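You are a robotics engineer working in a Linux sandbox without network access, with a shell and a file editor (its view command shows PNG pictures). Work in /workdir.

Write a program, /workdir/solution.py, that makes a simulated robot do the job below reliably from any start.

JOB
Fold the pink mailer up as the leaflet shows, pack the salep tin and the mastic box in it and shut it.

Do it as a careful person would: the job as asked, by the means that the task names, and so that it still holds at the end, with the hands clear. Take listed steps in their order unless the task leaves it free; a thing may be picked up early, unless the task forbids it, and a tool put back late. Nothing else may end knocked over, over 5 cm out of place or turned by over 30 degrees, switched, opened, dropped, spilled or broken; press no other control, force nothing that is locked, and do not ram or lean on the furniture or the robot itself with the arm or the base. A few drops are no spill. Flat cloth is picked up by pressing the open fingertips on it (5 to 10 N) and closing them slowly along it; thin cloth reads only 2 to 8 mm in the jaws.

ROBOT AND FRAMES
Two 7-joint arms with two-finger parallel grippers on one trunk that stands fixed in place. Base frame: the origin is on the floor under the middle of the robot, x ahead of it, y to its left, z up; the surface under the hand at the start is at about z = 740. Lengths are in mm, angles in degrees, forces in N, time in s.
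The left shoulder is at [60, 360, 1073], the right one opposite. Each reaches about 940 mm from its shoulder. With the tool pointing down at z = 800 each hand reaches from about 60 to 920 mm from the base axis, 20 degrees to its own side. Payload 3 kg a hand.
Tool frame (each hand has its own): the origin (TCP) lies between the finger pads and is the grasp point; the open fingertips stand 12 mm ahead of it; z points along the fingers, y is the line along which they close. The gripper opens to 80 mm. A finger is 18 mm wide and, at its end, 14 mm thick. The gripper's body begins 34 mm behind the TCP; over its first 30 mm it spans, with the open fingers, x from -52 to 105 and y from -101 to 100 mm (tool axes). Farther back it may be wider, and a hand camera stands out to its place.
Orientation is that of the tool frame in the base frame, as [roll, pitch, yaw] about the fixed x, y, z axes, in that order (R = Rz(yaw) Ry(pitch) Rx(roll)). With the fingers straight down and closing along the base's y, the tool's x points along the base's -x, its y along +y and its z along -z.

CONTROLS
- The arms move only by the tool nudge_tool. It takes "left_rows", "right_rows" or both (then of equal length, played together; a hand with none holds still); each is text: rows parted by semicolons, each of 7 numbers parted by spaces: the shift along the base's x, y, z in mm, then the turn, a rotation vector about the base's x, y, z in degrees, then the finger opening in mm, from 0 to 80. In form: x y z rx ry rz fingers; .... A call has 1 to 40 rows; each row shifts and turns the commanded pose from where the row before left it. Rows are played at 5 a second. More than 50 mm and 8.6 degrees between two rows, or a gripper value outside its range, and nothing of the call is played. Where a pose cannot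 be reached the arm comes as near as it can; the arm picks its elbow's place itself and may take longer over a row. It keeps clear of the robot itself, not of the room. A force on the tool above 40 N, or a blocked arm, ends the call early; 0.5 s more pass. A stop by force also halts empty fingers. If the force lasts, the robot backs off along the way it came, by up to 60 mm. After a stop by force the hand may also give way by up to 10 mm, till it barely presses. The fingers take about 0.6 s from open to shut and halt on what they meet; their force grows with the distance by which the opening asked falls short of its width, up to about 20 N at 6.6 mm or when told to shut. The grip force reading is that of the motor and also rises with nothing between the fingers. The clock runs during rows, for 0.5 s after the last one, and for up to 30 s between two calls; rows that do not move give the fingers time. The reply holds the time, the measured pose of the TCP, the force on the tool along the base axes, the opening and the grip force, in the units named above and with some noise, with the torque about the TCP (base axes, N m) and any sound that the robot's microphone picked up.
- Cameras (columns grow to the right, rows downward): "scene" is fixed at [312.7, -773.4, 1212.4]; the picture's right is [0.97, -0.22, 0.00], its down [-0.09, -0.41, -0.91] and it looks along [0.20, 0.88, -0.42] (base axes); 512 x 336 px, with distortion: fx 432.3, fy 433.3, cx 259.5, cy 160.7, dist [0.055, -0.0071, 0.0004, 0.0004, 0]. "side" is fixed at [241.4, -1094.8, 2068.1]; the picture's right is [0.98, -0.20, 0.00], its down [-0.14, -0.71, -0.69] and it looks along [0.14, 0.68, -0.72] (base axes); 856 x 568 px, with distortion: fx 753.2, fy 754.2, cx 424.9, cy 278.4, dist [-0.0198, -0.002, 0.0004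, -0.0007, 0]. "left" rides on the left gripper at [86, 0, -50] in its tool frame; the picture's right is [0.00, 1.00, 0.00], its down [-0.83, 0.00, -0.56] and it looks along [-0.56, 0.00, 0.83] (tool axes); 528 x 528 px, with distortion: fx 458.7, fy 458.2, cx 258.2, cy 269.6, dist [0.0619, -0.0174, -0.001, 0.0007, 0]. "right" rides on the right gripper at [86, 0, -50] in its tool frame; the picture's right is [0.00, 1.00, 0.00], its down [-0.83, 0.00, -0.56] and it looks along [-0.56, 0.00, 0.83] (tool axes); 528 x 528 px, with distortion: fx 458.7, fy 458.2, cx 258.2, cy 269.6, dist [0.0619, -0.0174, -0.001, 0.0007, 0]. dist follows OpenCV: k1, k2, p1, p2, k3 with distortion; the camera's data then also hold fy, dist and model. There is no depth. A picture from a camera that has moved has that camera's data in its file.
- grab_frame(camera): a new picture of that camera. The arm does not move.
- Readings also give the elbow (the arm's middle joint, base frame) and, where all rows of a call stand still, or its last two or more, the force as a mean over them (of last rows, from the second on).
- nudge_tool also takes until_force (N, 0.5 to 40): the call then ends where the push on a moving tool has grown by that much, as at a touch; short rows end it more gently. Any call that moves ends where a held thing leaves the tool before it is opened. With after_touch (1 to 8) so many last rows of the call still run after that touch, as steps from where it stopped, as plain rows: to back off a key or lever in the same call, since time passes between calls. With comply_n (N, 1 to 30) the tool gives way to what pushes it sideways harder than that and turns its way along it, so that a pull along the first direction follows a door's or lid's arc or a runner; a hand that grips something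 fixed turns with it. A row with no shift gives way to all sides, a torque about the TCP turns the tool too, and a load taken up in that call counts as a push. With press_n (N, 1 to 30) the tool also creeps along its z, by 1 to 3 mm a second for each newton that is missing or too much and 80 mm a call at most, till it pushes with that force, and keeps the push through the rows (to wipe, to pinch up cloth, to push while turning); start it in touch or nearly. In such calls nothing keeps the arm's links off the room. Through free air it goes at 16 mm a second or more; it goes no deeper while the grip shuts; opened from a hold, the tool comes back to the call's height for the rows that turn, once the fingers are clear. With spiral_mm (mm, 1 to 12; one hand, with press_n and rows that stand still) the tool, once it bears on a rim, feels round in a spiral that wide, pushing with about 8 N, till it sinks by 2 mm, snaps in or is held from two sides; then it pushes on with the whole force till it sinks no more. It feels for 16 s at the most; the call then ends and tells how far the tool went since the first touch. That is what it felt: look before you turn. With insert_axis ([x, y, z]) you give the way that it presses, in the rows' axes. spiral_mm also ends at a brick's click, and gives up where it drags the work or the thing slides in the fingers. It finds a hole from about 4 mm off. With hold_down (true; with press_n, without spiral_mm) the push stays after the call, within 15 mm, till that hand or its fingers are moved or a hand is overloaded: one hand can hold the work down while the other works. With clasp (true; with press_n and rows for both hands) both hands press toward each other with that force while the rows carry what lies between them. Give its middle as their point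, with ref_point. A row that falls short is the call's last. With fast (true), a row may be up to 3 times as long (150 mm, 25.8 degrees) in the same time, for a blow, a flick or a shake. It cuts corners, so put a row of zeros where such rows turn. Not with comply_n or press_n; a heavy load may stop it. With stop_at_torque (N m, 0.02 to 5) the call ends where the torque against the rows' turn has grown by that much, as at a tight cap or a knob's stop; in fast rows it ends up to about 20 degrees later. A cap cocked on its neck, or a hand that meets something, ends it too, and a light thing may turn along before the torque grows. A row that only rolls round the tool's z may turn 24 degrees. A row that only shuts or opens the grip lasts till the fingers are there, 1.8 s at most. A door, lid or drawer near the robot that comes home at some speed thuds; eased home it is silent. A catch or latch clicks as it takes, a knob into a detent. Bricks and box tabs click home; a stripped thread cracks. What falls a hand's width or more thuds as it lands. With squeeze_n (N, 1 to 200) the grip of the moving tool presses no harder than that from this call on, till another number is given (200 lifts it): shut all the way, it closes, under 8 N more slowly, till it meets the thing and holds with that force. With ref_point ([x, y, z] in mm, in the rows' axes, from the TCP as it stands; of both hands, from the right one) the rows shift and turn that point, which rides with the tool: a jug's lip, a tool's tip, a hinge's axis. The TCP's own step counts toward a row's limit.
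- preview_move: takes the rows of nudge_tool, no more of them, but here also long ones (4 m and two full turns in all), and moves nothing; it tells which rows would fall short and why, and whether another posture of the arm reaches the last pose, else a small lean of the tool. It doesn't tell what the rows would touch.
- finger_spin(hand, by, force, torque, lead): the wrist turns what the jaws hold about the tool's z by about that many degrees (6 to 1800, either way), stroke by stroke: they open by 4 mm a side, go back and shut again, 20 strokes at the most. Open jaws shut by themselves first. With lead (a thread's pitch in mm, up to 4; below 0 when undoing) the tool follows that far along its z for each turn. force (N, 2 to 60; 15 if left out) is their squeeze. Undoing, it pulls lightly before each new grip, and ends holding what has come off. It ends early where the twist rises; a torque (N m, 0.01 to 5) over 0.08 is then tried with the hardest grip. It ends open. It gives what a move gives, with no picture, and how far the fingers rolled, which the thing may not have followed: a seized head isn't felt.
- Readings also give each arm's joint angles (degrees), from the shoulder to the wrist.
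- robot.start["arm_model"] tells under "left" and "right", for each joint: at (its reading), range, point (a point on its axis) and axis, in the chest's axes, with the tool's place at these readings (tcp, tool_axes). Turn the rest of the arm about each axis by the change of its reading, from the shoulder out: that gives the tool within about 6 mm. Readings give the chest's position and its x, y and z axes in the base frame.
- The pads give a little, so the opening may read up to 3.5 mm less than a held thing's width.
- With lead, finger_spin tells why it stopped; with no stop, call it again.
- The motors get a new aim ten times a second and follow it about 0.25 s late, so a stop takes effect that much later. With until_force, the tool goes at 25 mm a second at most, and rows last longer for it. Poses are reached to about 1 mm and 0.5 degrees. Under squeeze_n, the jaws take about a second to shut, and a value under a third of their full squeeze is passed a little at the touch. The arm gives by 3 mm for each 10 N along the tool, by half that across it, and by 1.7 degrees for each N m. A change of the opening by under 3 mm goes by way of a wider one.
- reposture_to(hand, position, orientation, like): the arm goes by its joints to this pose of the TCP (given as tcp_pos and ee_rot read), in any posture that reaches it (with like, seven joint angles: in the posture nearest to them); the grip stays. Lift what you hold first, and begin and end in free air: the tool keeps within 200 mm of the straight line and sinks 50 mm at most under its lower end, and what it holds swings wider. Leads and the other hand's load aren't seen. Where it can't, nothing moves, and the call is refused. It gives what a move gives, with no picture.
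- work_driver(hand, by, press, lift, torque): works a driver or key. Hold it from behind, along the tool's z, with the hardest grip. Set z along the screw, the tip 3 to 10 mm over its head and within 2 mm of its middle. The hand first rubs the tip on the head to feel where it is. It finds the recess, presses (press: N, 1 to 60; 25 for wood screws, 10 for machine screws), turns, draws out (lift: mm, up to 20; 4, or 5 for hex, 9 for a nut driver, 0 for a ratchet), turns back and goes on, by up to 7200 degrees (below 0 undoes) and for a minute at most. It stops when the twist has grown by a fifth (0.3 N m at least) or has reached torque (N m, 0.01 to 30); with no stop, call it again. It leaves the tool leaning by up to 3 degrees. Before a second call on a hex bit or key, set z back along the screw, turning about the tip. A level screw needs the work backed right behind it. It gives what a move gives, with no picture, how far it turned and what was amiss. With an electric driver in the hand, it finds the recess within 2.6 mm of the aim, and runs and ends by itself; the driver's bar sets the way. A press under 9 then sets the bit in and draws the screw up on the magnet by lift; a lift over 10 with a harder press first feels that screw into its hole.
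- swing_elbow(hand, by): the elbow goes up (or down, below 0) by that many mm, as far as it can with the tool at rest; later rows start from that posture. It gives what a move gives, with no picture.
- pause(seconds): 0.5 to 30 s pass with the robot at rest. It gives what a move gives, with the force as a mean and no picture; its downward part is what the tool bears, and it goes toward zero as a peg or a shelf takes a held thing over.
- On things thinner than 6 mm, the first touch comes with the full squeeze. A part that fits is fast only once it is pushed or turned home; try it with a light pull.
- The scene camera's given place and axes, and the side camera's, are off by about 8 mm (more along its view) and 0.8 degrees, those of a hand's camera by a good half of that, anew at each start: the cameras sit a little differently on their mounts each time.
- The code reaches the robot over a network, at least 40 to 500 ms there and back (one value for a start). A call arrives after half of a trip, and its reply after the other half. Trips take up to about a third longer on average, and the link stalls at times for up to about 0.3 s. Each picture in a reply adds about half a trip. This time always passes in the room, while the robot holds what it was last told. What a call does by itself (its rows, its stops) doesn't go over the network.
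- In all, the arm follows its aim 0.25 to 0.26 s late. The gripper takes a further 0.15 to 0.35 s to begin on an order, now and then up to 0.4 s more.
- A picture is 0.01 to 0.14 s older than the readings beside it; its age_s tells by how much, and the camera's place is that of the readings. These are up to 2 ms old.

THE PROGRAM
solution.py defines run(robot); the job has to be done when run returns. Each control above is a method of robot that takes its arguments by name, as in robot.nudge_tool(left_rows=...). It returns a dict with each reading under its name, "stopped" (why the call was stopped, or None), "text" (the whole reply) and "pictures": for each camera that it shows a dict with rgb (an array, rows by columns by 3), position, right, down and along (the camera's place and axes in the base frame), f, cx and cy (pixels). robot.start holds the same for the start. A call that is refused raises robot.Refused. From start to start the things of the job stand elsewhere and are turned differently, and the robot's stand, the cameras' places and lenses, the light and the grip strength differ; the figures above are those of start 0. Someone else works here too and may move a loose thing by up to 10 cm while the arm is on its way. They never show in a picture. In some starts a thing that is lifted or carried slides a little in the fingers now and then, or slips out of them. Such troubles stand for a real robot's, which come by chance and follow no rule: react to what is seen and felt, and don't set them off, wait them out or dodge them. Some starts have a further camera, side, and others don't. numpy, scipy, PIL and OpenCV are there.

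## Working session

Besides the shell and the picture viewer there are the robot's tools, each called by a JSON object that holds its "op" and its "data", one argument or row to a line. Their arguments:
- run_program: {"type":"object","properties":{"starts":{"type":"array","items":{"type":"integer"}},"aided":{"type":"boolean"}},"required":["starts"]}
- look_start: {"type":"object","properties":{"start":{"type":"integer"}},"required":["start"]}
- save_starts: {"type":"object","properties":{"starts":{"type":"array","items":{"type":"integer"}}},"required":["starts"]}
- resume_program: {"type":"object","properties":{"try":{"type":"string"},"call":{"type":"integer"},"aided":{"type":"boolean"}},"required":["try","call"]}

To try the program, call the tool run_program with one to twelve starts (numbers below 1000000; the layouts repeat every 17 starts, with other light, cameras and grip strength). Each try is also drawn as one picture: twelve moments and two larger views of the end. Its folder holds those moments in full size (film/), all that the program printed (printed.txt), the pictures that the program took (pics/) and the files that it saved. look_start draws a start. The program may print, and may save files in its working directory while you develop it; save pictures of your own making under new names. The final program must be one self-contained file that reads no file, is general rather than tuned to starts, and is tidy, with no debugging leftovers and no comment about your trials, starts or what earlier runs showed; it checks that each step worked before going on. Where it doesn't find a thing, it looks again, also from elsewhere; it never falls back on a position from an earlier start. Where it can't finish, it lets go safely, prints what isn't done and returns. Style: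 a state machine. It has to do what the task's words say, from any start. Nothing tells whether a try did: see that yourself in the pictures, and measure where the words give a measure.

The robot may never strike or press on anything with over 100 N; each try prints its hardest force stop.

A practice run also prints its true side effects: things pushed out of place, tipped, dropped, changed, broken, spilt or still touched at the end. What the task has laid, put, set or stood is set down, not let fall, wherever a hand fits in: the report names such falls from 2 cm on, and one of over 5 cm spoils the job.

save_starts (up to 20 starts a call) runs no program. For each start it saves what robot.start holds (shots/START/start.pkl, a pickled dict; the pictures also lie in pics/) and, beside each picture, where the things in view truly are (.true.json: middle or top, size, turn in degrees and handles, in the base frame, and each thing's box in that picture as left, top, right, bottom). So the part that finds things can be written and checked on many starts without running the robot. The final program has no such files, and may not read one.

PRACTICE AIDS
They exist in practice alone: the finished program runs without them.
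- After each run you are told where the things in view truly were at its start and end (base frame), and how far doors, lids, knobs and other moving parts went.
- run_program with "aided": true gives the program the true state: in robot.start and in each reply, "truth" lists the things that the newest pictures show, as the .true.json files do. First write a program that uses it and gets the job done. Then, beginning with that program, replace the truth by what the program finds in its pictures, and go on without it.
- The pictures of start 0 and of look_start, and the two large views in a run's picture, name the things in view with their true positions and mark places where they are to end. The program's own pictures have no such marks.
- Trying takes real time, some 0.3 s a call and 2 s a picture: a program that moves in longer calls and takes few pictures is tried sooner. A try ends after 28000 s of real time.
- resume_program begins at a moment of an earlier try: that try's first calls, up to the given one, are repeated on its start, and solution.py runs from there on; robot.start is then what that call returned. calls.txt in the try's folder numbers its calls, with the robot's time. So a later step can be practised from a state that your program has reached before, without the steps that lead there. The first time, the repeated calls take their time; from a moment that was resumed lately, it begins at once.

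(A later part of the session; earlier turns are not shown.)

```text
truly, parts that move: pink mailer left front ear turns from 90 (shut) to 0 (open) degrees: -0 at the start, -27.7 to 144.1 on the way, 89.5 at the end; pink mailer tuck flap turns from 90 (shut) to 0 (open) degrees: -0 at the start, -22.2 to 117.7 on the way, 88.4 at the end; pink mailer lid turns from 90 (shut) to 0 (open) degrees: -0 at the start, -43.2 to 91.2 on the way, 91.1 at the end; pink mailer left inner wall turns from 90 (shut) to 0 (open) degrees: -0 at the start, -0.3 to 107.6 on the way, 92.9 at the end; pink mailer left wall top turns from 90 (shut) to 0 (open) degrees: -0 at the start, -0.6 to 98.6 on the way, 86.3 at the end; pink mailer right lid wing turns from 90 (shut) to 0 (open) degrees: 0 at the start, 0 to 157.1 on the way, 91.9 at the end; pink mailer left lid wing turns from 90 (shut) to 0 (open) degrees: 0 at the start, 0 to 158.5 on the way, 91.7 at the end; pink mailer left outer wall turns from 90 (shut) to 0 (open) degrees: -0 at the start, -0.5 to 90.4 on the way, 89.5 at the end
Could not pack the salep tin: the salep tin slipped out of the fingers.
The mailer is folded, packed and shut.

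start 219: the program ran to its end; ended at 1024 s after 495 calls; force stops 0; side effects: none; picture: runs/061_start219/film.png
truly, at the start (base frame, mm): pink mailer middle [599.0, 77.0, 741.0], turned 180.0 degrees; salep tin middle [537.0, 322.0, 748.0], turned 17.0 degrees; pink mailer inside top [599.0, 73.0, 743.0], turned 180.0 degrees; mastic box middle [590.0, -238.0, 748.0], turned 162.0 degrees; pink mailer tuck flap middle [598.0, -173.0, 741.0], turned to -0.0 degrees (shut 90.0, open 0.0); pink mailer right lid wing middle [500.0, -93.0, 741.0], turned to 0.0 degrees (shut 90.0, open 0.0); pink mailer lid middle [598.0, -93.0, 741.0], turned to -0.0 degrees (shut 90.0, open 0.0); pink mailer left lid wing middle [697.0, -94.0, 741.0], turned to 0.0 degrees (shut 90.0, open 0.0); pink mailer right back ear middle [489.0, -7.0, 741.0], turned to 0.0 degrees (shut 90.0, open 0.0); pink mailer back wall middle [599.0, -9.0, 741.0], turned to -0.0 degrees (shut 90.0, open 0.0); pink mailer right front ear middle [489.0, 161.0, 741.0], turned to -0.0 degrees (shut 90.0, open 0.0); pink mailer front wall middle [599.0, 162.0, 741.0], turned to 0.0 degrees (shut 90.0, open 0.0); pink mailer left back ear middle [709.0, -8.0, 741.0], turned to 0.0 degrees (shut 90.0, open 0.0); pink mailer right outer wall middle [482.0, 77.0, 741.0], turned to -0.0 degrees (shut 90.0, open 0.0); pink mailer right wall top middle [449.0, 77.0, 741.0], turned to 0.0 degrees (shut 90.0, open 0.0); pink mailer right inner wall middle [417.0, 77.0, 741.0], turned to 0.0 degrees (shut 90.0, open 0.0)
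truly, at the end (base frame, mm): pink mailer middle [528.0, -60.0, 741.0], turned -92.0 degrees; mastic box middle [531.0, -82.0, 751.0], turned 178.0 degrees; pink mailer right wall top middle [525.0, -145.0, 800.0], turned to 87.5 degrees (shut 90.0, open 0.0); pink mailer right outer wall middle [525.0, -148.0, 771.0], turned to 89.5 degrees (shut 90.0, open 0.0); pink mailer right inner wall middle [525.0, -141.0, 771.0], turned to 91.8 degrees (shut 90.0, open 0.0); pink mailer right lid wing middle [525.0, -136.0, 776.0], turned to 92.4 degrees (shut 90.0, open 0.0); pink mailer right front ear middle [491.0, -144.0, 771.0], turned to 89.5 degrees (shut 90.0, open 0.0); pink mailer lid middle [528.0, -60.0, 797.0], turned to 91.1 degrees (shut 90.0, open 0.0); pink mailer back wall middle [583.0, -61.0, 771.0], turned to 91.3 degrees (shut 90.0, open 0.0); pink mailer tuck flap middle [474.0, -58.0, 769.0], turned to 88.4 degrees (shut 90.0, open 0.0); pink mailer front wall middle [469.0, -58.0, 770.0], turned to 85.8 degrees (shut 90.0, open 0.0); pink mailer left wall top middle [530.0, 25.0, 800.0], turned to 84.8 degrees (shut 90.0, open 0.0); pink mailer left outer wall middle [530.0, 29.0, 771.0], turned to 89.5 degrees (shut 90.0, open 0.0); pink mailer left front ear middle [497.0, 26.0, 771.0], turned to 89.5 degrees (shut 90.0, open 0.0); pink mailer left back ear middle [561.0, 24.0, 769.0], turned to 89.5 degrees (shut 90.0, open 0.0); pink mailer left inner wall middle [530.0, 22.0, 772.0], turned to 94.4 degrees (shut 90.0, open 0.0)
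truly, parts that move: pink mailer tuck flap turns from 90 (shut) to 0 (open) degrees: -0 at the start, -23.8 to 119 on the way, 88.4 at the end; pink mailer right lid wing turns from 90 (shut) to 0 (open) degrees: 0 at the start, 0 to 159 on the way, 92.4 at the end; pink mailer lid turns from 90 (shut) to 0 (open) degrees: -0 at the start, -43.9 to 91.2 on the way, 91.1 at the end; pink mailer left lid wing turns from 90 (shut) to 0 (open) degrees: 0 at the start, 0 to 156 on the way, 91.5 at the end; pink mailer right back ear turns from 90 (shut) to 0 (open) degrees: 0 at the start, -31.8 to 143.3 on the way, 89.5 at the end; pink mailer back wall turns from 90 (shut) to 0 (open) degrees: -0 at the start, -0.1 to 149.1 on the way, 91.3 at the end; pink mailer right front ear turns from 90 (shut) to 0 (open) degrees: -0 at the start, -26.4 to 142.3 on the way, 89.5 at the end; pink mailer front wall turns from 90 (shut) to 0 (open) degrees: 0 at the start, 0 to 147.6 on the way, 85.8 at the end
The mailer is folded, packed and shut.

start 220: the program ran to its end; ended at 1024 s after 493 calls; force stops 0; side effects: none; picture: runs/061_start220/film.png
truly, at the start (base frame, mm): pink mailer middle [585.0, 81.0, 741.0], turned -91.0 degrees; salep tin middle [654.0, 350.0, 748.0], turned 132.0 degrees; pink mailer inside top [589.0, 80.0, 743.0], turned -91.0 degrees; mastic box middle [658.0, -283.0, 748.0], turned -135.0 degrees; pink mailer right inner wall middle [580.0, -101.0, 741.0], turned to 0.0 degrees (shut 90.0, open 0.0); pink mailer right wall top middle [581.0, -69.0, 741.0], turned to 0.0 degrees (shut 90.0, open 0.0); pink mailer right front ear middle [498.0, -27.0, 741.0], turned to -0.0 degrees (shut 90.0, open 0.0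); pink mailer right outer wall middle [582.0, -37.0, 741.0], turned to -0.0 degrees (shut 90.0, open 0.0); pink mailer left front ear middle [503.0, 192.0, 741.0], turned to -0.0 degrees (shut 90.0, open 0.0); pink mailer left inner wall middle [589.0, 262.0, 741.0], turned to 0.0 degrees (shut 90.0, open 0.0); pink mailer left wall top middle [588.0, 230.0, 741.0], turned to 0.0 degrees (shut 90.0, open 0.0); pink mailer left outer wall middle [587.0, 198.0, 741.0], turned to -0.0 degrees (shut 90.0, open 0.0); pink mailer right back ear middle [666.0, -31.0, 741.0], turned to 0.0 degrees (shut 90.0, open 0.0); pink mailer front wall middle [499.0, 83.0, 741.0], turned to 0.0 degrees (shut 90.0, open 0.0); pink mailer left back ear middle [671.0, 188.0, 741.0], turned to 0.0 degrees (shut 90.0, open 0.0); pink mailer back wall middle [670.0, 78.0, 741.0], turned to -0.0 degrees (shut 90.0, open 0.0)
truly, at the end (base frame, mm): pink mailer middle [519.0, -61.0, 741.0], turned -92.0 degrees; salep tin middle [527.0, -27.0, 751.0], turned 178.0 degrees; mastic box middle [524.0, -81.0, 751.0], turned 179.0 degrees; pink mailer right wall top middle [517.0, -146.0, 800.0], turned to 80.7 degrees (shut 90.0, open 0.0); pink mailer right outer wall middle [516.0, -149.0, 771.0], turned to 89.6 degrees (shut 90.0, open 0.0); pink mailer right back ear middle [548.0, -147.0, 769.0], turned to 89.5 degrees (shut 90.0, open 0.0); pink mailer right inner wall middle [517.0, -142.0, 772.0], turned to 98.5 degrees (shut 90.0, open 0.0); pink mailer right lid wing middle [517.0, -137.0, 776.0], turned to 91.1 degrees (shut 90.0, open 0.0); pink mailer right front ear middle [483.0, -145.0, 771.0], turned to 89.5 degrees (shut 90.0, open 0.0); pink mailer lid middle [519.0, -61.0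, 797.0], turned to 91.1 degrees (shut 90.0, open 0.0); pink mailer back wall middle [575.0, -62.0, 771.0], turned to 91.3 degrees (shut 90.0, open 0.0); pink mailer tuck flap middle [465.0, -59.0, 769.0], turned to 88.4 degrees (shut 90.0, open 0.0); pink mailer front wall middle [460.0, -59.0, 770.0], turned to 86.0 degrees (shut 90.0, open 0.0); pink mailer left wall top middle [521.0, 25.0, 800.0], turned to 84.4 degrees (shut 90.0, open 0.0); pink mailer left outer wall middle [521.0, 28.0, 771.0], turned to 89.5 degrees (shut 90.0, open 0.0); pink mailer left back ear middle [552.0, 24.0, 769.0], turned to 89.5 degrees (shut 90.0, open 0.0)
truly, parts that move: pink mailer right inner wall turns from 90 (shut) to 0 (open) degrees: 0 at the start, -0.3 to 118.7 on the way, 98.5 at the end; pink mailer right wall top turns from 90 (shut) to 0 (open) degrees: 0 at the start, -0.7 to 97.4 on the way, 80.7 at the end; pink mailer right front ear turns from 90 (shut) to 0 (open) degrees: -0 at the start, -27 to 145.5 on the way, 89.5 at the end; pink mailer right outer wall turns from 90 (shut) to 0 (open) degrees: -0 at the start, -0 to 90.4 on the way, 89.6 at the end; pink mailer left front ear turns from 90 (shut) to 0 (open) degrees: -0 at the start, -27 to 144.9 on the way, 89.5 at the end; pink mailer left inner wall turns from 90 (shut) to 0 (open) degrees: 0 at the start, -1.3 to 116.4 on the way, 94.9 at the end; pink mailer left wall top turns from 90 (shut) to 0 (open) degrees: 0 at the start, -0.4 to 97.9 on the way, 84.4 at the end; pink mailer left outer wall turns from 90 (shut) to 0 (open) degrees: -0 at the start, -0.7 to 90.4 on the way, 89.5 at the end
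The mailer is folded, packed and shut.

start 221: the program ran to its end; ended at 398 s after 207 calls; force stops 1, the hardest at 40 N; side effects: none; picture: runs/061_start221/film.png
truly, at the start (base frame, mm): pink mailer middle [422.0, 156.0, 741.0], turned -135.0 degrees; salep tin middle [363.0, 364.0, 748.0], turned -112.0 degrees; pink mailer inside top [425.0, 153.0, 743.0], turned -135.0 degrees; mastic box middle [492.0, -273.0, 748.0], turned 178.0 degrees; pink mailer left inner wall middle [551.0, 284.0, 741.0], turned to 0.0 degrees (shut 90.0, open 0.0); pink mailer left wall top middle [528.0, 261.0, 741.0], turned to 0.0 degrees (shut 90.0, open 0.0); pink mailer left front ear middle [440.0, 293.0, 741.0], turned to -0.0 degrees (shut 90.0, open 0.0); pink mailer left outer wall middle [505.0, 239.0, 741.0], turned to -0.0 degrees (shut 90.0, open 0.0); pink mailer left back ear middle [559.0, 173.0, 741.0], turned to 0.0 degrees (shut 90.0, open 0.0); pink mailer front wall middle [362.0, 216.0, 741.0], turned to 0.0 degrees (shut 90.0, open 0.0); pink mailer tuck flap middle [598.0, -21.0, 741.0], turned to -0.0 degrees (shut 90.0, open 0.0); pink mailer back wall middle [482.0, 95.0, 741.0], turned to -0.0 degrees (shut 90.0, open 0.0); pink mailer left lid wing middle [612.0, 104.0, 741.0], turned to 0.0 degrees (shut 90.0, open 0.0); pink mailer right lid wing middle [472.0, -34.0, 741.0], turned to 0.0 degrees (shut 90.0, open 0.0); pink mailer lid middle [541.0, 36.0, 741.0], turned to -0.0 degrees (shut 90.0, open 0.0); mailer leaflet middle [892.0, 56.0, 873.0], turned -81.0 degrees
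truly, at the end (base frame, mm): pink mailer middle [490.0, -59.0, 742.0], turned -90.0 degrees; salep tin middle [363.0, 364.0, 748.0], turned -112.0 degrees; pink mailer inside top [494.0, -59.0, 743.0], turned -90.0 degrees; mastic box middle [533.0, -379.0, 748.0], turned 180.0 degrees; pink mailer right inner wall middle [490.0, -241.0, 742.0], turned to -0.0 degrees (shut 90.0, open 0.0); pink mailer right wall top middle [490.0, -209.0, 742.0], turned to 0.1 degrees (shut 90.0, open 0.0); pink mailer right outer wall middle [490.0, -176.0, 742.0], turned to 0.1 degrees (shut 90.0, open 0.0); pink mailer right front ear middle [427.0, -168.0, 769.0], turned to -12.1 degrees (shut 90.0, open 0.0); pink mailer right back ear middle [574.0, -169.0, 742.0], turned to 0.4 degrees (shut 90.0, open 0.0); pink mailer right lid wing middle [660.0, -157.0, 742.0], turned to 1.0 degrees (shut 90.0, open 0.0); pink mailer left inner wall middle [489.0, 123.0, 742.0], turned to 0.2 degrees (shut 90.0, open 0.0); pink mailer left wall top middle [489.0, 91.0, 742.0], turned to -0.1 degrees (shut 90.0, open 0.0); pink mailer front wall middle [432.0, -59.0, 770.0], turned to 87.5 degrees (shut 90.0, open 0.0); pink mailer back wall middle [575.0, -59.0, 742.0], turned to -0.1 degrees (shut 90.0, open 0.0); pink mailer left outer wall middle [489.0, 59.0, 742.0], turned to -0.1 degrees (shut 90.0, open 0.0); pink mailer left back ear middle [574.0, 51.0, 742.0], turned to 0.4 degrees (shut 90.0, open 0.0)
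truly, parts that move: pink mailer left inner wall turns from 90 (shut) to 0 (open) degrees: 0 at the start, 0 to 0.3 on the way, 0.2 at the end; pink mailer left wall top turns from 90 (shut) to 0 (open) degrees: 0 at the start, -0.1 to 0.4 on the way, -0.1 at the end; pink mailer left front ear turns from 90 (shut) to 0 (open) degrees: -0 at the start, -27.7 to -0 on the way, -12.1 at the end; pink mailer left outer wall turns from 90 (shut) to 0 (open) degrees: -0 at the start, -0.2 to 0.6 on the way, -0.1 at the end; pink mailer left back ear turns from 90 (shut) to 0 (open) degrees: 0 at the start, 0 to 0.4 on the way, 0.4 at the end; pink mailer front wall turns from 90 (shut) to 0 (open) degrees: 0 at the start, 0 to 148.1 on the way, 87.5 at the end; pink mailer tuck flap turns from 90 (shut) to 0 (open) degrees: -0 at the start, -0 to 118.9 on the way, 60.2 at the end; pink mailer back wall turns from 90 (shut) to 0 (open) degrees: -0 at the start, -0.2 to 4 on the way, -0.1 at the end
Could not turn the blank into place: a hand could not get along its way.
Could not fold the back wall up: the look afterwards does not show it done.
Could not fold the back wall up: a hand could not get along its way.
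Could not fold the back wall up: a hand could not get along its way.
Not done: fold the back wall up; crease the back wall; turn the first ears in; turn the other ears in; fold the first side wall; fold the other side wall; fold the first wing; fold the other wing; fold the tuck flap; pack the salep tin; pack the mastic box; shut the lid.

start 222: the program ran to its end; ended at 1067 s after 488 calls; force stops 0; side effects: none; picture: runs/061_start222/film.png
truly, at the start (base frame, mm): pink mailer middle [657.0, -51.0, 741.0], turned -161.0 degrees; salep tin middle [603.0, 325.0, 748.0], turned -173.0 degrees; pink mailer inside top [659.0, -55.0, 743.0], turned -161.0 degrees; mastic box middle [484.0, -397.0, 748.0], turned 33.0 degrees; pink mailer right lid wing middle [621.0, -244.0, 741.0], turned to 0.0 degrees (shut 90.0, open 0.0); pink mailer right back ear middle [581.0, -167.0, 741.0], turned to 0.0 degrees (shut 90.0, open 0.0); pink mailer tuck flap middle [739.0, -287.0, 741.0], turned to -0.0 degrees (shut 90.0, open 0.0); pink mailer lid middle [713.0, -211.0, 741.0], turned to -0.0 degrees (shut 90.0, open 0.0); pink mailer right front ear middle [526.0, -8.0, 741.0], turned to -0.0 degrees (shut 90.0, open 0.0); pink mailer right inner wall middle [486.0, -111.0, 741.0], turned to 0.0 degrees (shut 90.0, open 0.0); pink mailer back wall middle [686.0, -132.0, 741.0], turned to -0.0 degrees (shut 90.0, open 0.0); pink mailer right wall top middle [516.0, -100.0, 741.0], turned to 0.0 degrees (shut 90.0, open 0.0); pink mailer front wall middle [629.0, 29.0, 741.0], turned to 0.0 degrees (shut 90.0, open 0.0); pink mailer right outer wall middle [546.0, -90.0, 741.0], turned to -0.0 degrees (shut 90.0, open 0.0); pink mailer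 left lid wing middle [806.0, -180.0, 741.0], turned to 0.0 degrees (shut 90.0, open 0.0); pink mailer left front ear middle [733.0, 64.0, 741.0], turned to -0.0 degrees (shut 90.0, open 0.0)
truly, at the end (base frame, mm): pink mailer middle [533.0, -60.0, 741.0], turned -92.0 degrees; salep tin middle [539.0, -26.0, 751.0], turned 178.0 degrees; pink mailer inside top [537.0, -60.0, 743.0], turned -92.0 degrees; mastic box middle [536.0, -82.0, 751.0], turned -2.0 degrees; pink mailer right wall top middle [530.0, -145.0, 800.0], turned to 82.9 degrees (shut 90.0, open 0.0); pink mailer right outer wall middle [530.0, -148.0, 771.0], turned to 89.6 degrees (shut 90.0, open 0.0); pink mailer right back ear middle [561.0, -146.0, 769.0], turned to 89.5 degrees (shut 90.0, open 0.0); pink mailer right inner wall middle [530.0, -141.0, 772.0], turned to 96.3 degrees (shut 90.0, open 0.0); pink mailer right lid wing middle [531.0, -136.0, 776.0], turned to 91.8 degrees (shut 90.0, open 0.0); pink mailer right front ear middle [497.0, -144.0, 771.0], turned to 89.5 degrees (shut 90.0, open 0.0); pink mailer lid middle [533.0, -60.0, 797.0], turned to 91.1 degrees (shut 90.0, open 0.0); pink mailer back wall middle [589.0, -62.0, 771.0], turned to 91.3 degrees (shut 90.0, open 0.0); pink mailer tuck flap middle [479.0, -58.0, 769.0], turned to 88.4 degrees (shut 90.0, open 0.0); pink mailer front wall middle [475.0, -58.0, 770.0], turned to 86.4 degrees (shut 90.0, open 0.0); pink mailer left wall top middle [536.0, 26.0, 800.0], turned to 81.9 degrees (shut 90.0, open 0.0); pink mailer left outer wall middle [536.0, 29.0, 771.0], turned to 89.6 degrees (shut 90.0, open 0.0)
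truly, parts that move: pink mailer right lid wing turns from 90 (shut) to 0 (open) degrees: 0 at the start, 0 to 157.4 on the way, 91.8 at the end; pink mailer right back ear turns from 90 (shut) to 0 (open) degrees: 0 at the start, -29.4 to 142.5 on the way, 89.5 at the end; pink mailer tuck flap turns from 90 (shut) to 0 (open) degrees: -0 at the start, -24.5 to 118.5 on the way, 88.4 at the end; pink mailer lid turns from 90 (shut) to 0 (open) degrees: -0 at the start, -42 to 91.2 on the way, 91.1 at the end; pink mailer right front ear turns from 90 (shut) to 0 (open) degrees: -0 at the start, -28.3 to 144.9 on the way, 89.5 at the end; pink mailer right inner wall turns from 90 (shut) to 0 (open) degrees: 0 at the start, -0.3 to 117.2 on the way, 96.3 at the end; pink mailer back wall turns from 90 (shut) to 0 (open) degrees: -0 at the start, -0 to 148.7 on the way, 91.3 at the end; pink mailer right wall top turns from 90 (shut) to 0 (open) degrees: 0 at the start, -0.7 to 98.2 on the way, 82.9 at the end
The mailer is folded, packed and shut.

start 223: the program ran to its end; ended at 959 s after 455 calls; force stops 0; side effects: none; picture: runs/061_start223/film.png
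truly, at the start (base frame, mm): pink mailer middle [635.0, 32.0, 741.0], turned 173.0 degrees; salep tin middle [743.0, 387.0, 748.0], turned 138.0 degrees; pink mailer inside top [635.0, 29.0, 743.0], turned 173.0 degrees; mastic box middle [591.0, -413.0, 748.0], turned -172.0 degrees; pink mailer right lid wing middle [517.0, -125.0, 741.0], turned to 0.0 degrees (shut 90.0, open 0.0); pink mailer tuck flap middle [605.0, -215.0, 741.0], turned to -0.0 degrees (shut 90.0, open 0.0); pink mailer lid middle [615.0, -136.0, 741.0], turned to -0.0 degrees (shut 90.0, open 0.0); pink mailer front wall middle [645.0, 117.0, 741.0], turned to 0.0 degrees (shut 90.0, open 0.0); pink mailer right back ear middle [516.0, -38.0, 741.0], turned to 0.0 degrees (shut 90.0, open 0.0); pink mailer right front ear middle [536.0, 129.0, 741.0], turned to -0.0 degrees (shut 90.0, open 0.0); pink mailer back wall middle [625.0, -53.0, 741.0], turned to -0.0 degrees (shut 90.0, open 0.0); pink mailer left front ear middle [754.0, 103.0, 741.0], turned to -0.0 degrees (shut 90.0, open 0.0); pink mailer left lid wing middle [712.0, -149.0, 741.0], turned to 0.0 degrees (shut 90.0, open 0.0); pink mailer right outer wall middle [518.0, 47.0, 741.0], turned to -0.0 degrees (shut 90.0, open 0.0); pink mailer right wall top middle [486.0, 51.0, 741.0], turned to -0.0 degrees (shut 90.0, open 0.0); pink mailer right inner wall middle [455.0, 55.0, 741.0], turned to -0.0 degrees (shut 90.0, open 0.0)
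truly, at the end (base frame, mm): pink mailer middle [537.0, -59.0, 741.0], turned -93.0 degrees; salep tin middle [543.0, -23.0, 751.0], turned 177.0 degrees; pink mailer inside top [541.0, -59.0, 743.0], turned -93.0 degrees; mastic box middle [541.0, -79.0, 751.0], turned 176.0 degrees; pink mailer right wall top middle [533.0, -144.0, 800.0], turned to 85.7 degrees (shut 90.0, open 0.0); pink mailer right outer wall middle [532.0, -147.0, 771.0], turned to 89.5 degrees (shut 90.0, open 0.0); pink mailer right back ear middle [564.0, -145.0, 769.0], turned to 89.5 degrees (shut 90.0, open 0.0); pink mailer right inner wall middle [533.0, -140.0, 772.0], turned to 93.5 degrees (shut 90.0, open 0.0); pink mailer right lid wing middle [533.0, -135.0, 776.0], turned to 90.5 degrees (shut 90.0, open 0.0); pink mailer right front ear middle [499.0, -142.0, 771.0], turned to 89.5 degrees (shut 90.0, open 0.0); pink mailer lid middle [537.0, -59.0, 797.0], turned to 91.2 degrees (shut 90.0, open 0.0); pink mailer back wall middle [593.0, -62.0, 771.0], turned to 91.2 degrees (shut 90.0, open 0.0); pink mailer tuck flap middle [483.0, -56.0, 769.0], turned to 88.3 degrees (shut 90.0, open 0.0); pink mailer front wall middle [479.0, -56.0, 770.0], turned to 86.7 degrees (shut 90.0, open 0.0); pink mailer left wall top middle [542.0, 26.0, 800.0], turned to 86.2 degrees (shut 90.0, open 0.0); pink mailer left outer wall middle [542.0, 30.0, 771.0], turned to 89.5 degrees (shut 90.0, open 0.0)
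truly, parts that move: pink mailer right lid wing turns from 90 (shut) to 0 (open) degrees: 0 at the start, 0 to 154.2 on the way, 90.5 at the end; pink mailer tuck flap turns from 90 (shut) to 0 (open) degrees: -0 at the start, -24.2 to 117 on the way, 88.3 at the end; pink mailer lid turns from 90 (shut) to 0 (open) degrees: -0 at the start, -43.6 to 91.3 on the way, 91.2 at the end; pink mailer front wall turns from 90 (shut) to 0 (open) degrees: 0 at the start, 0 to 148.2 on the way, 86.7 at the end; pink mailer right back ear turns from 90 (shut) to 0 (open) degrees: 0 at the start, -29.4 to 142.8 on the way, 89.5 at the end; pink mailer right front ear turns from 90 (shut) to 0 (open) degrees: -0 at the start, -27.8 to 144.9 on the way, 89.5 at the end; pink mailer back wall turns from 90 (shut) to 0 (open) degrees: -0 at the start, -0 to 148.7 on the way, 91.2 at the end; pink mailer left front ear turns from 90 (shut) to 0 (open) degrees: -0 at the start, -27.8 to 145.6 on the way, 89.5 at the end
The mailer is folded, packed and shut.

start 224: the program ran to its end; ended at 1110 s after 510 calls; force stops 1, the hardest at 40 N; side effects: none; picture: runs/061_start224/film.png
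truly, at the start (base frame, mm): pink mailer middle [558.0, -8.0, 741.0], turned -118.0 degrees; salep tin middle [528.0, 355.0, 748.0], turned 127.0 degrees; pink mailer inside top [562.0, -10.0, 743.0], turned -118.0 degrees; mastic box middle [531.0, -325.0, 748.0], turned -70.0 degrees; pink mailer left front ear middle [536.0, 128.0, 741.0], turned to -0.0 degrees (shut 90.0, open 0.0); pink mailer right back ear middle [580.0, -145.0, 741.0], turned to 0.0 degrees (shut 90.0, open 0.0); pink mailer left inner wall middle [645.0, 151.0, 741.0], turned to 0.0 degrees (shut 90.0, open 0.0); pink mailer left wall top middle [630.0, 123.0, 741.0], turned to 0.0 degrees (shut 90.0, open 0.0); pink mailer right wall top middle [487.0, -140.0, 741.0], turned to 0.0 degrees (shut 90.0, open 0.0); pink mailer right lid wing middle [661.0, -176.0, 741.0], turned to 0.0 degrees (shut 90.0, open 0.0); pink mailer right inner wall middle [471.0, -168.0, 741.0], turned to 0.0 degrees (shut 90.0, open 0.0); pink mailer right outer wall middle [502.0, -112.0, 741.0], turned to -0.0 degrees (shut 90.0, open 0.0); pink mailer left outer wall middle [614.0, 95.0, 741.0], turned to -0.0 degrees (shut 90.0, open 0.0); pink mailer front wall middle [483.0, 32.0, 741.0], turned to 0.0 degrees (shut 90.0, open 0.0); pink mailer back wall middle [633.0, -49.0, 741.0], turned to -0.0 degrees (shut 90.0, open 0.0); pink mailer lid middle [707.0, -89.0, 741.0], turned to -0.0 degrees (shut 90.0, open 0.0)
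truly, at the end (base frame, mm): pink mailer middle [500.0, -60.0, 741.0], turned -91.0 degrees; salep tin middle [506.0, -26.0, 751.0], turned 179.0 degrees; pink mailer inside top [504.0, -60.0, 743.0], turned -91.0 degrees; mastic box middle [503.0, -81.0, 751.0], turned -1.0 degrees; pink mailer right wall top middle [499.0, -145.0, 800.0], turned to 88.4 degrees (shut 90.0, open 0.0); pink mailer right outer wall middle [499.0, -149.0, 771.0], turned to 89.5 degrees (shut 90.0, open 0.0); pink mailer right back ear middle [530.0, -146.0, 769.0], turned to 89.5 degrees (shut 90.0, open 0.0); pink mailer right lid wing middle [499.0, -137.0, 776.0], turned to 90.1 degrees (shut 90.0, open 0.0); pink mailer right inner wall middle [499.0, -142.0, 771.0], turned to 90.9 degrees (shut 90.0, open 0.0); pink mailer right front ear middle [465.0, -145.0, 771.0], turned to 89.5 degrees (shut 90.0, open 0.0); pink mailer lid middle [500.0, -60.0, 797.0], turned to 91.1 degrees (shut 90.0, open 0.0); pink mailer back wall middle [556.0, -61.0, 771.0], turned to 91.2 degrees (shut 90.0, open 0.0); pink mailer tuck flap middle [446.0, -60.0, 769.0], turned to 88.3 degrees (shut 90.0, open 0.0); pink mailer front wall middle [441.0, -60.0, 770.0], turned to 85.8 degrees (shut 90.0, open 0.0); pink mailer left wall top middle [501.0, 25.0, 800.0], turned to 86.9 degrees (shut 90.0, open 0.0); pink mailer left outer wall middle [501.0, 28.0, 771.0], turned to 89.5 degrees (shut 90.0, open 0.0)
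truly, parts that move: pink mailer left front ear turns from 90 (shut) to 0 (open) degrees: -0 at the start, -27.8 to 144.1 on the way, 89.5 at the end; pink mailer right back ear turns from 90 (shut) to 0 (open) degrees: 0 at the start, -33.3 to 143.1 on the way, 89.5 at the end; pink mailer left inner wall turns from 90 (shut) to 0 (open) degrees: 0 at the start, -1.2 to 119.9 on the way, 92.4 at the end; pink mailer left wall top turns from 90 (shut) to 0 (open) degrees: 0 at the start, -0.4 to 98.8 on the way, 86.9 at the end; pink mailer right wall top turns from 90 (shut) to 0 (open) degrees: 0 at the start, -0.6 to 97.3 on the way, 88.4 at the end; pink mailer right lid wing turns from 90 (shut) to 0 (open) degrees: 0 at the start, 0 to 159.1 on the way, 90.1 at the end; pink mailer right inner wall turns from 90 (shut) to 0 (open) degrees: 0 at the start, -0.3 to 119.3 on the way, 90.9 at the end; pink mailer right outer wall turns from 90 (shut) to 0 (open) degrees: -0 at the start, -0 to 90.4 on the way, 89.5 at the end
Could not fold the first wing: the look afterwards does not show it done.
The mailer is folded, packed and shut.

start 225: the program ran to its end; ended at 1090 s after 501 calls; force stops 0; side effects: none; picture: runs/061_start225/film.png
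truly, at the start (base frame, mm): pink mailer middle [564.0, 6.0, 741.0], turned -46.0 degrees; salep tin middle [504.0, 283.0, 748.0], turned -65.0 degrees; pink mailer inside top [567.0, 9.0, 743.0], turned -46.0 degrees; mastic box middle [443.0, -235.0, 748.0], turned 41.0 degrees; pink mailer right front ear middle [580.0, -131.0, 741.0], turned to -0.0 degrees (shut 90.0, open 0.0); pink mailer front wall middle [503.0, -53.0, 741.0], turned to 0.0 degrees (shut 90.0, open 0.0); pink mailer right outer wall middle [646.0, -78.0, 741.0], turned to -0.0 degrees (shut 90.0, open 0.0); pink mailer right wall top middle [668.0, -101.0, 741.0], turned to 0.0 degrees (shut 90.0, open 0.0); pink mailer right inner wall middle [691.0, -123.0, 741.0], turned to 0.0 degrees (shut 90.0, open 0.0); pink mailer left back ear middle [547.0, 144.0, 741.0], turned to 0.0 degrees (shut 90.0, open 0.0); pink mailer left wall top middle [459.0, 114.0, 741.0], turned to 0.0 degrees (shut 90.0, open 0.0); pink mailer left front ear middle [427.0, 26.0, 741.0], turned to -0.0 degrees (shut 90.0, open 0.0); pink mailer left inner wall middle [437.0, 136.0, 741.0], turned to 0.0 degrees (shut 90.0, open 0.0); pink mailer left lid wing middle [617.0, 196.0, 741.0], turned to 0.0 degrees (shut 90.0, open 0.0); pink mailer left outer wall middle [482.0, 90.0, 741.0], turned to -0.0 degrees (shut 90.0, open 0.0); pink mailer right back ear middle [701.0, -13.0, 741.0], turned to 0.0 degrees (shut 90.0, open 0.0)
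truly, at the end (base frame, mm): pink mailer middle [492.0, 62.0, 741.0], turned -88.0 degrees; salep tin middle [495.0, 95.0, 751.0], turned 2.0 degrees; pink mailer inside top [496.0, 62.0, 743.0], turned -88.0 degrees; mastic box middle [497.0, 41.0, 760.0], turned 2.0 degrees; pink mailer left wall top middle [489.0, 147.0, 800.0], turned to 86.5 degrees (shut 90.0, open 0.0); pink mailer left back ear middle [520.0, 148.0, 769.0], turned to 89.5 degrees (shut 90.0, open 0.0); pink mailer left outer wall middle [489.0, 150.0, 771.0], turned to 89.5 degrees (shut 90.0, open 0.0); pink mailer left inner wall middle [489.0, 143.0, 771.0], turned to 92.8 degrees (shut 90.0, open 0.0); pink mailer left lid wing middle [489.0, 138.0, 776.0], turned to 91.9 degrees (shut 90.0, open 0.0); pink mailer left front ear middle [456.0, 146.0, 771.0], turned to 89.5 degrees (shut 90.0, open 0.0); pink mailer lid middle [492.0, 62.0, 797.0], turned to 91.1 degrees (shut 90.0, open 0.0); pink mailer back wall middle [548.0, 64.0, 771.0], turned to 91.2 degrees (shut 90.0, open 0.0); pink mailer tuck flap middle [438.0, 60.0, 769.0], turned to 88.4 degrees (shut 90.0, open 0.0); pink mailer front wall middle [433.0, 60.0, 770.0], turned to 86.6 degrees (shut 90.0, open 0.0); pink mailer right wall top middle [494.0, -23.0, 800.0], turned to 87.9 degrees (shut 90.0, open 0.0); pink mailer right outer wall middle [495.0, -27.0, 771.0], turned to 89.5 degrees (shut 90.0, open 0.0)
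truly, parts that move: pink mailer right front ear turns from 90 (shut) to 0 (open) degrees: -0 at the start, -28 to 145.8 on the way, 89.5 at the end; pink mailer front wall turns from 90 (shut) to 0 (open) degrees: 0 at the start, 0 to 148.6 on the way, 86.6 at the end; pink mailer right outer wall turns from 90 (shut) to 0 (open) degrees: -0 at the start, -1.5 to 90.4 on the way, 89.5 at the end; pink mailer right wall top turns from 90 (shut) to 0 (open) degrees: 0 at the start, -1.6 to 98 on the way, 87.9 at the end; pink mailer right inner wall turns from 90 (shut) to 0 (open) degrees: 0 at the start, -1.2 to 110.1 on the way, 91.4 at the end; pink mailer left back ear turns from 90 (shut) to 0 (open) degrees: 0 at the start, -31.9 to 141 on the way, 89.5 at the end; pink mailer left wall top turns from 90 (shut) to 0 (open) degrees: 0 at the start, -0.6 to 98.1 on the way, 86.5 at the end; pink mailer left front ear turns from 90 (shut) to 0 (open) degrees: -0 at the start, -28 to 144.5 on the way, 89.5 at the end
The mailer is folded, packed and shut.

start 226: the program ran to its end; ended at 1097 s after 525 calls; force stops 0; side effects: none; picture: runs/061_start226/film.png
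truly, at the start (base frame, mm): pink mailer middle [547.0, -9.0, 741.0], turned -127.0 degrees; salep tin middle [637.0, 335.0, 748.0], turned 74.0 degrees; pink mailer inside top [550.0, -12.0, 743.0], turned -127.0 degrees; mastic box middle [562.0, -356.0, 748.0], turned 74.0 degrees; pink mailer left front ear middle [546.0, 129.0, 741.0], turned to -0.0 degrees (shut 90.0, open 0.0); pink mailer left inner wall middle [656.0, 136.0, 741.0], turned to 0.0 degrees (shut 90.0, open 0.0); pink mailer left wall top middle [637.0, 110.0, 741.0], turned to 0.0 degrees (shut 90.0, open 0.0); pink mailer right lid wing middle [624.0, -190.0, 741.0], turned to 0.0 degrees (shut 90.0, open 0.0); pink mailer left outer wall middle [617.0, 85.0, 741.0], turned to -0.0 degrees (shut 90.0, open 0.0); pink mailer right back ear middle [548.0, -148.0, 741.0], turned to 0.0 degrees (shut 90.0, open 0.0); pink mailer front wall middle [479.0, 42.0, 741.0], turned to 0.0 degrees (shut 90.0, open 0.0); pink mailer lid middle [682.0, -111.0, 741.0], turned to -0.0 degrees (shut 90.0, open 0.0); pink mailer tuck flap middle [746.0, -159.0, 741.0], turned to -0.0 degrees (shut 90.0, open 0.0); pink mailer back wall middle [615.0, -61.0, 741.0], turned to -0.0 degrees (shut 90.0, open 0.0); pink mailer left back ear middle [680.0, 28.0, 741.0], turned to 0.0 degrees (shut 90.0, open 0.0); pink mailer right wall top middle [456.0, -129.0, 741.0], turned to 0.0 degrees (shut 90.0, open 0.0)
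truly, at the end (base frame, mm): pink mailer middle [496.0, -59.0, 741.0], turned -90.0 degrees; salep tin middle [500.0, -24.0, 751.0], turned 0.0 degrees; pink mailer inside top [500.0, -59.0, 743.0], turned -90.0 degrees; mastic box middle [498.0, -82.0, 751.0], turned 0.0 degrees; pink mailer right wall top middle [496.0, -144.0, 800.0], turned to 88.9 degrees (shut 90.0, open 0.0); pink mailer right outer wall middle [496.0, -147.0, 771.0], turned to 89.5 degrees (shut 90.0, open 0.0); pink mailer right back ear middle [527.0, -144.0, 769.0], turned to 89.5 degrees (shut 90.0, open 0.0); pink mailer right lid wing middle [497.0, -136.0, 776.0], turned to 90.0 degrees (shut 90.0, open 0.0); pink mailer right inner wall middle [496.0, -140.0, 771.0], turned to 90.3 degrees (shut 90.0, open 0.0); pink mailer right front ear middle [463.0, -144.0, 771.0], turned to 89.5 degrees (shut 90.0, open 0.0); pink mailer lid middle [497.0, -59.0, 797.0], turned to 91.5 degrees (shut 90.0, open 0.0); pink mailer back wall middle [552.0, -59.0, 771.0], turned to 90.9 degrees (shut 90.0, open 0.0); pink mailer left wall top middle [496.0, 26.0, 800.0], turned to 85.2 degrees (shut 90.0, open 0.0); pink mailer tuck flap middle [442.0, -59.0, 769.0], turned to 87.9 degrees (shut 90.0, open 0.0); pink mailer front wall middle [438.0, -59.0, 770.0], turned to 86.4 degrees (shut 90.0, open 0.0); pink mailer left outer wall middle [496.0, 30.0, 771.0], turned to 89.5 degrees (shut 90.0, open 0.0)
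truly, parts that move: pink mailer left front ear turns from 90 (shut) to 0 (open) degrees: -0 at the start, -28.1 to 145.1 on the way, 89.5 at the end; pink mailer left inner wall turns from 90 (shut) to 0 (open) degrees: 0 at the start, -1.1 to 111.3 on the way, 94 at the end; pink mailer left wall top turns from 90 (shut) to 0 (open) degrees: 0 at the start, -1.5 to 97.8 on the way, 85.2 at the end; pink mailer right lid wing turns from 90 (shut) to 0 (open) degrees: 0 at the start, 0 to 154.5 on the way, 90 at the end; pink mailer left outer wall turns from 90 (shut) to 0 (open) degrees: -0 at the start, -3.8 to 90.4 on the way, 89.5 at the end; pink mailer right back ear turns from 90 (shut) to 0 (open) degrees: 0 at the start, -29.4 to 141.3 on the way, 89.5 at the end; pink mailer front wall turns from 90 (shut) to 0 (open) degrees: 0 at the start, 0 to 148.8 on the way, 86.4 at the end; pink mailer lid turns from 90 (shut) to 0 (open) degrees: -0 at the start, -43.1 to 91.6 on the way, 91.5 at the end
Could not pack the salep tin: the salep tin slipped out of the fingers.
The mailer is folded, packed and shut.

start 227: the program ran to its end; ended at 1003 s after 472 calls; force stops 1, the hardest at 40 N; side effects: none; picture: runs/061_start227/film.png
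truly, at the start (base frame, mm): pink mailer middle [534.0, -22.0, 741.0], turned 150.0 degrees; salep tin middle [535.0, 218.0, 748.0], turned 93.0 degrees; pink mailer inside top [532.0, -25.0, 743.0], turned 150.0 degrees; mastic box middle [455.0, -439.0, 748.0], turned 58.0 degrees; pink mailer right front ear middle [481.0, 106.0, 741.0], turned to -0.0 degrees (shut 90.0, open 0.0); pink mailer left lid wing middle [533.0, -219.0, 741.0], turned to 0.0 degrees (shut 90.0, open 0.0); pink mailer left back ear middle [586.0, -150.0, 741.0], turned to 0.0 degrees (shut 90.0, open 0.0); pink mailer front wall middle [577.0, 52.0, 741.0], turned to 0.0 degrees (shut 90.0, open 0.0); pink mailer right wall top middle [404.0, 53.0, 741.0], turned to 0.0 degrees (shut 90.0, open 0.0); pink mailer right outer wall middle [432.0, 37.0, 741.0], turned to -0.0 degrees (shut 90.0, open 0.0); pink mailer right inner wall middle [377.0, 69.0, 741.0], turned to 0.0 degrees (shut 90.0, open 0.0); pink mailer left inner wall middle [691.0, -113.0, 741.0], turned to 0.0 degrees (shut 90.0, open 0.0); pink mailer left wall top middle [663.0, -97.0, 741.0], turned to 0.0 degrees (shut 90.0, open 0.0); pink mailer lid middle [449.0, -168.0, 741.0], turned to -0.0 degrees (shut 90.0, open 0.0); pink mailer left outer wall middle [635.0, -81.0, 741.0], turned to -0.0 degrees (shut 90.0, open 0.0); pink mailer tuck flap middle [408.0, -238.0, 741.0], turned to -0.0 degrees (shut 90.0, open 0.0)
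truly, at the end (base frame, mm): pink mailer middle [491.0, -61.0, 741.0], turned -93.0 degrees; salep tin middle [499.0, -27.0, 751.0], turned 178.0 degrees; mastic box middle [492.0, -81.0, 751.0], turned -3.0 degrees; pink mailer right wall top middle [487.0, -146.0, 800.0], turned to 86.3 degrees (shut 90.0, open 0.0); pink mailer right outer wall middle [486.0, -149.0, 771.0], turned to 89.5 degrees (shut 90.0, open 0.0); pink mailer right inner wall middle [487.0, -142.0, 771.0], turned to 93.0 degrees (shut 90.0, open 0.0); pink mailer right lid wing middle [487.0, -137.0, 776.0], turned to 91.6 degrees (shut 90.0, open 0.0); pink mailer right front ear middle [453.0, -144.0, 771.0], turned to 89.5 degrees (shut 90.0, open 0.0); pink mailer lid middle [491.0, -61.0, 797.0], turned to 91.1 degrees (shut 90.0, open 0.0); pink mailer back wall middle [547.0, -63.0, 771.0], turned to 91.3 degrees (shut 90.0, open 0.0); pink mailer left wall top middle [495.0, 24.0, 800.0], turned to 85.4 degrees (shut 90.0, open 0.0); pink mailer tuck flap middle [437.0, -58.0, 769.0], turned to 88.4 degrees (shut 90.0, open 0.0); pink mailer front wall middle [433.0, -58.0, 770.0], turned to 86.6 degrees (shut 90.0, open 0.0); pink mailer left outer wall middle [495.0, 28.0, 771.0], turned to 89.5 degrees (shut 90.0, open 0.0); pink mailer left back ear middle [526.0, 23.0, 769.0], turned to 89.5 degrees (shut 90.0, open 0.0); pink mailer left inner wall middle [495.0, 21.0, 772.0], turned to 93.9 degrees (shut 90.0, open 0.0)
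truly, parts that move: pink mailer right front ear turns from 90 (shut) to 0 (open) degrees: -0 at the start, -29.4 to 145.5 on the way, 89.5 at the end; pink mailer left lid wing turns from 90 (shut) to 0 (open) degrees: 0 at the start, 0 to 154.8 on the way, 90.2 at the end; pink mailer left back ear turns from 90 (shut) to 0 (open) degrees: 0 at the start, -29.9 to 141.6 on the way, 89.5 at the end; pink mailer front wall turns from 90 (shut) to 0 (open) degrees: 0 at the start, 0 to 149 on the way, 86.6 at the end; pink mailer right wall top turns from 90 (shut) to 0 (open) degrees: 0 at the start, -0.6 to 97.8 on the way, 86.3 at the end; pink mailer right outer wall turns from 90 (shut) to 0 (open) degrees: -0 at the start, -0.4 to 90.4 on the way, 89.5 at the end; pink mailer right inner wall turns from 90 (shut) to 0 (open) degrees: 0 at the start, -0.3 to 116 on the way, 93 at the end; pink mailer left inner wall turns from 90 (shut) to 0 (open) degrees: 0 at the start, 0 to 113 on the way, 93.9 at the end
The mailer is folded, packed and shut.
```

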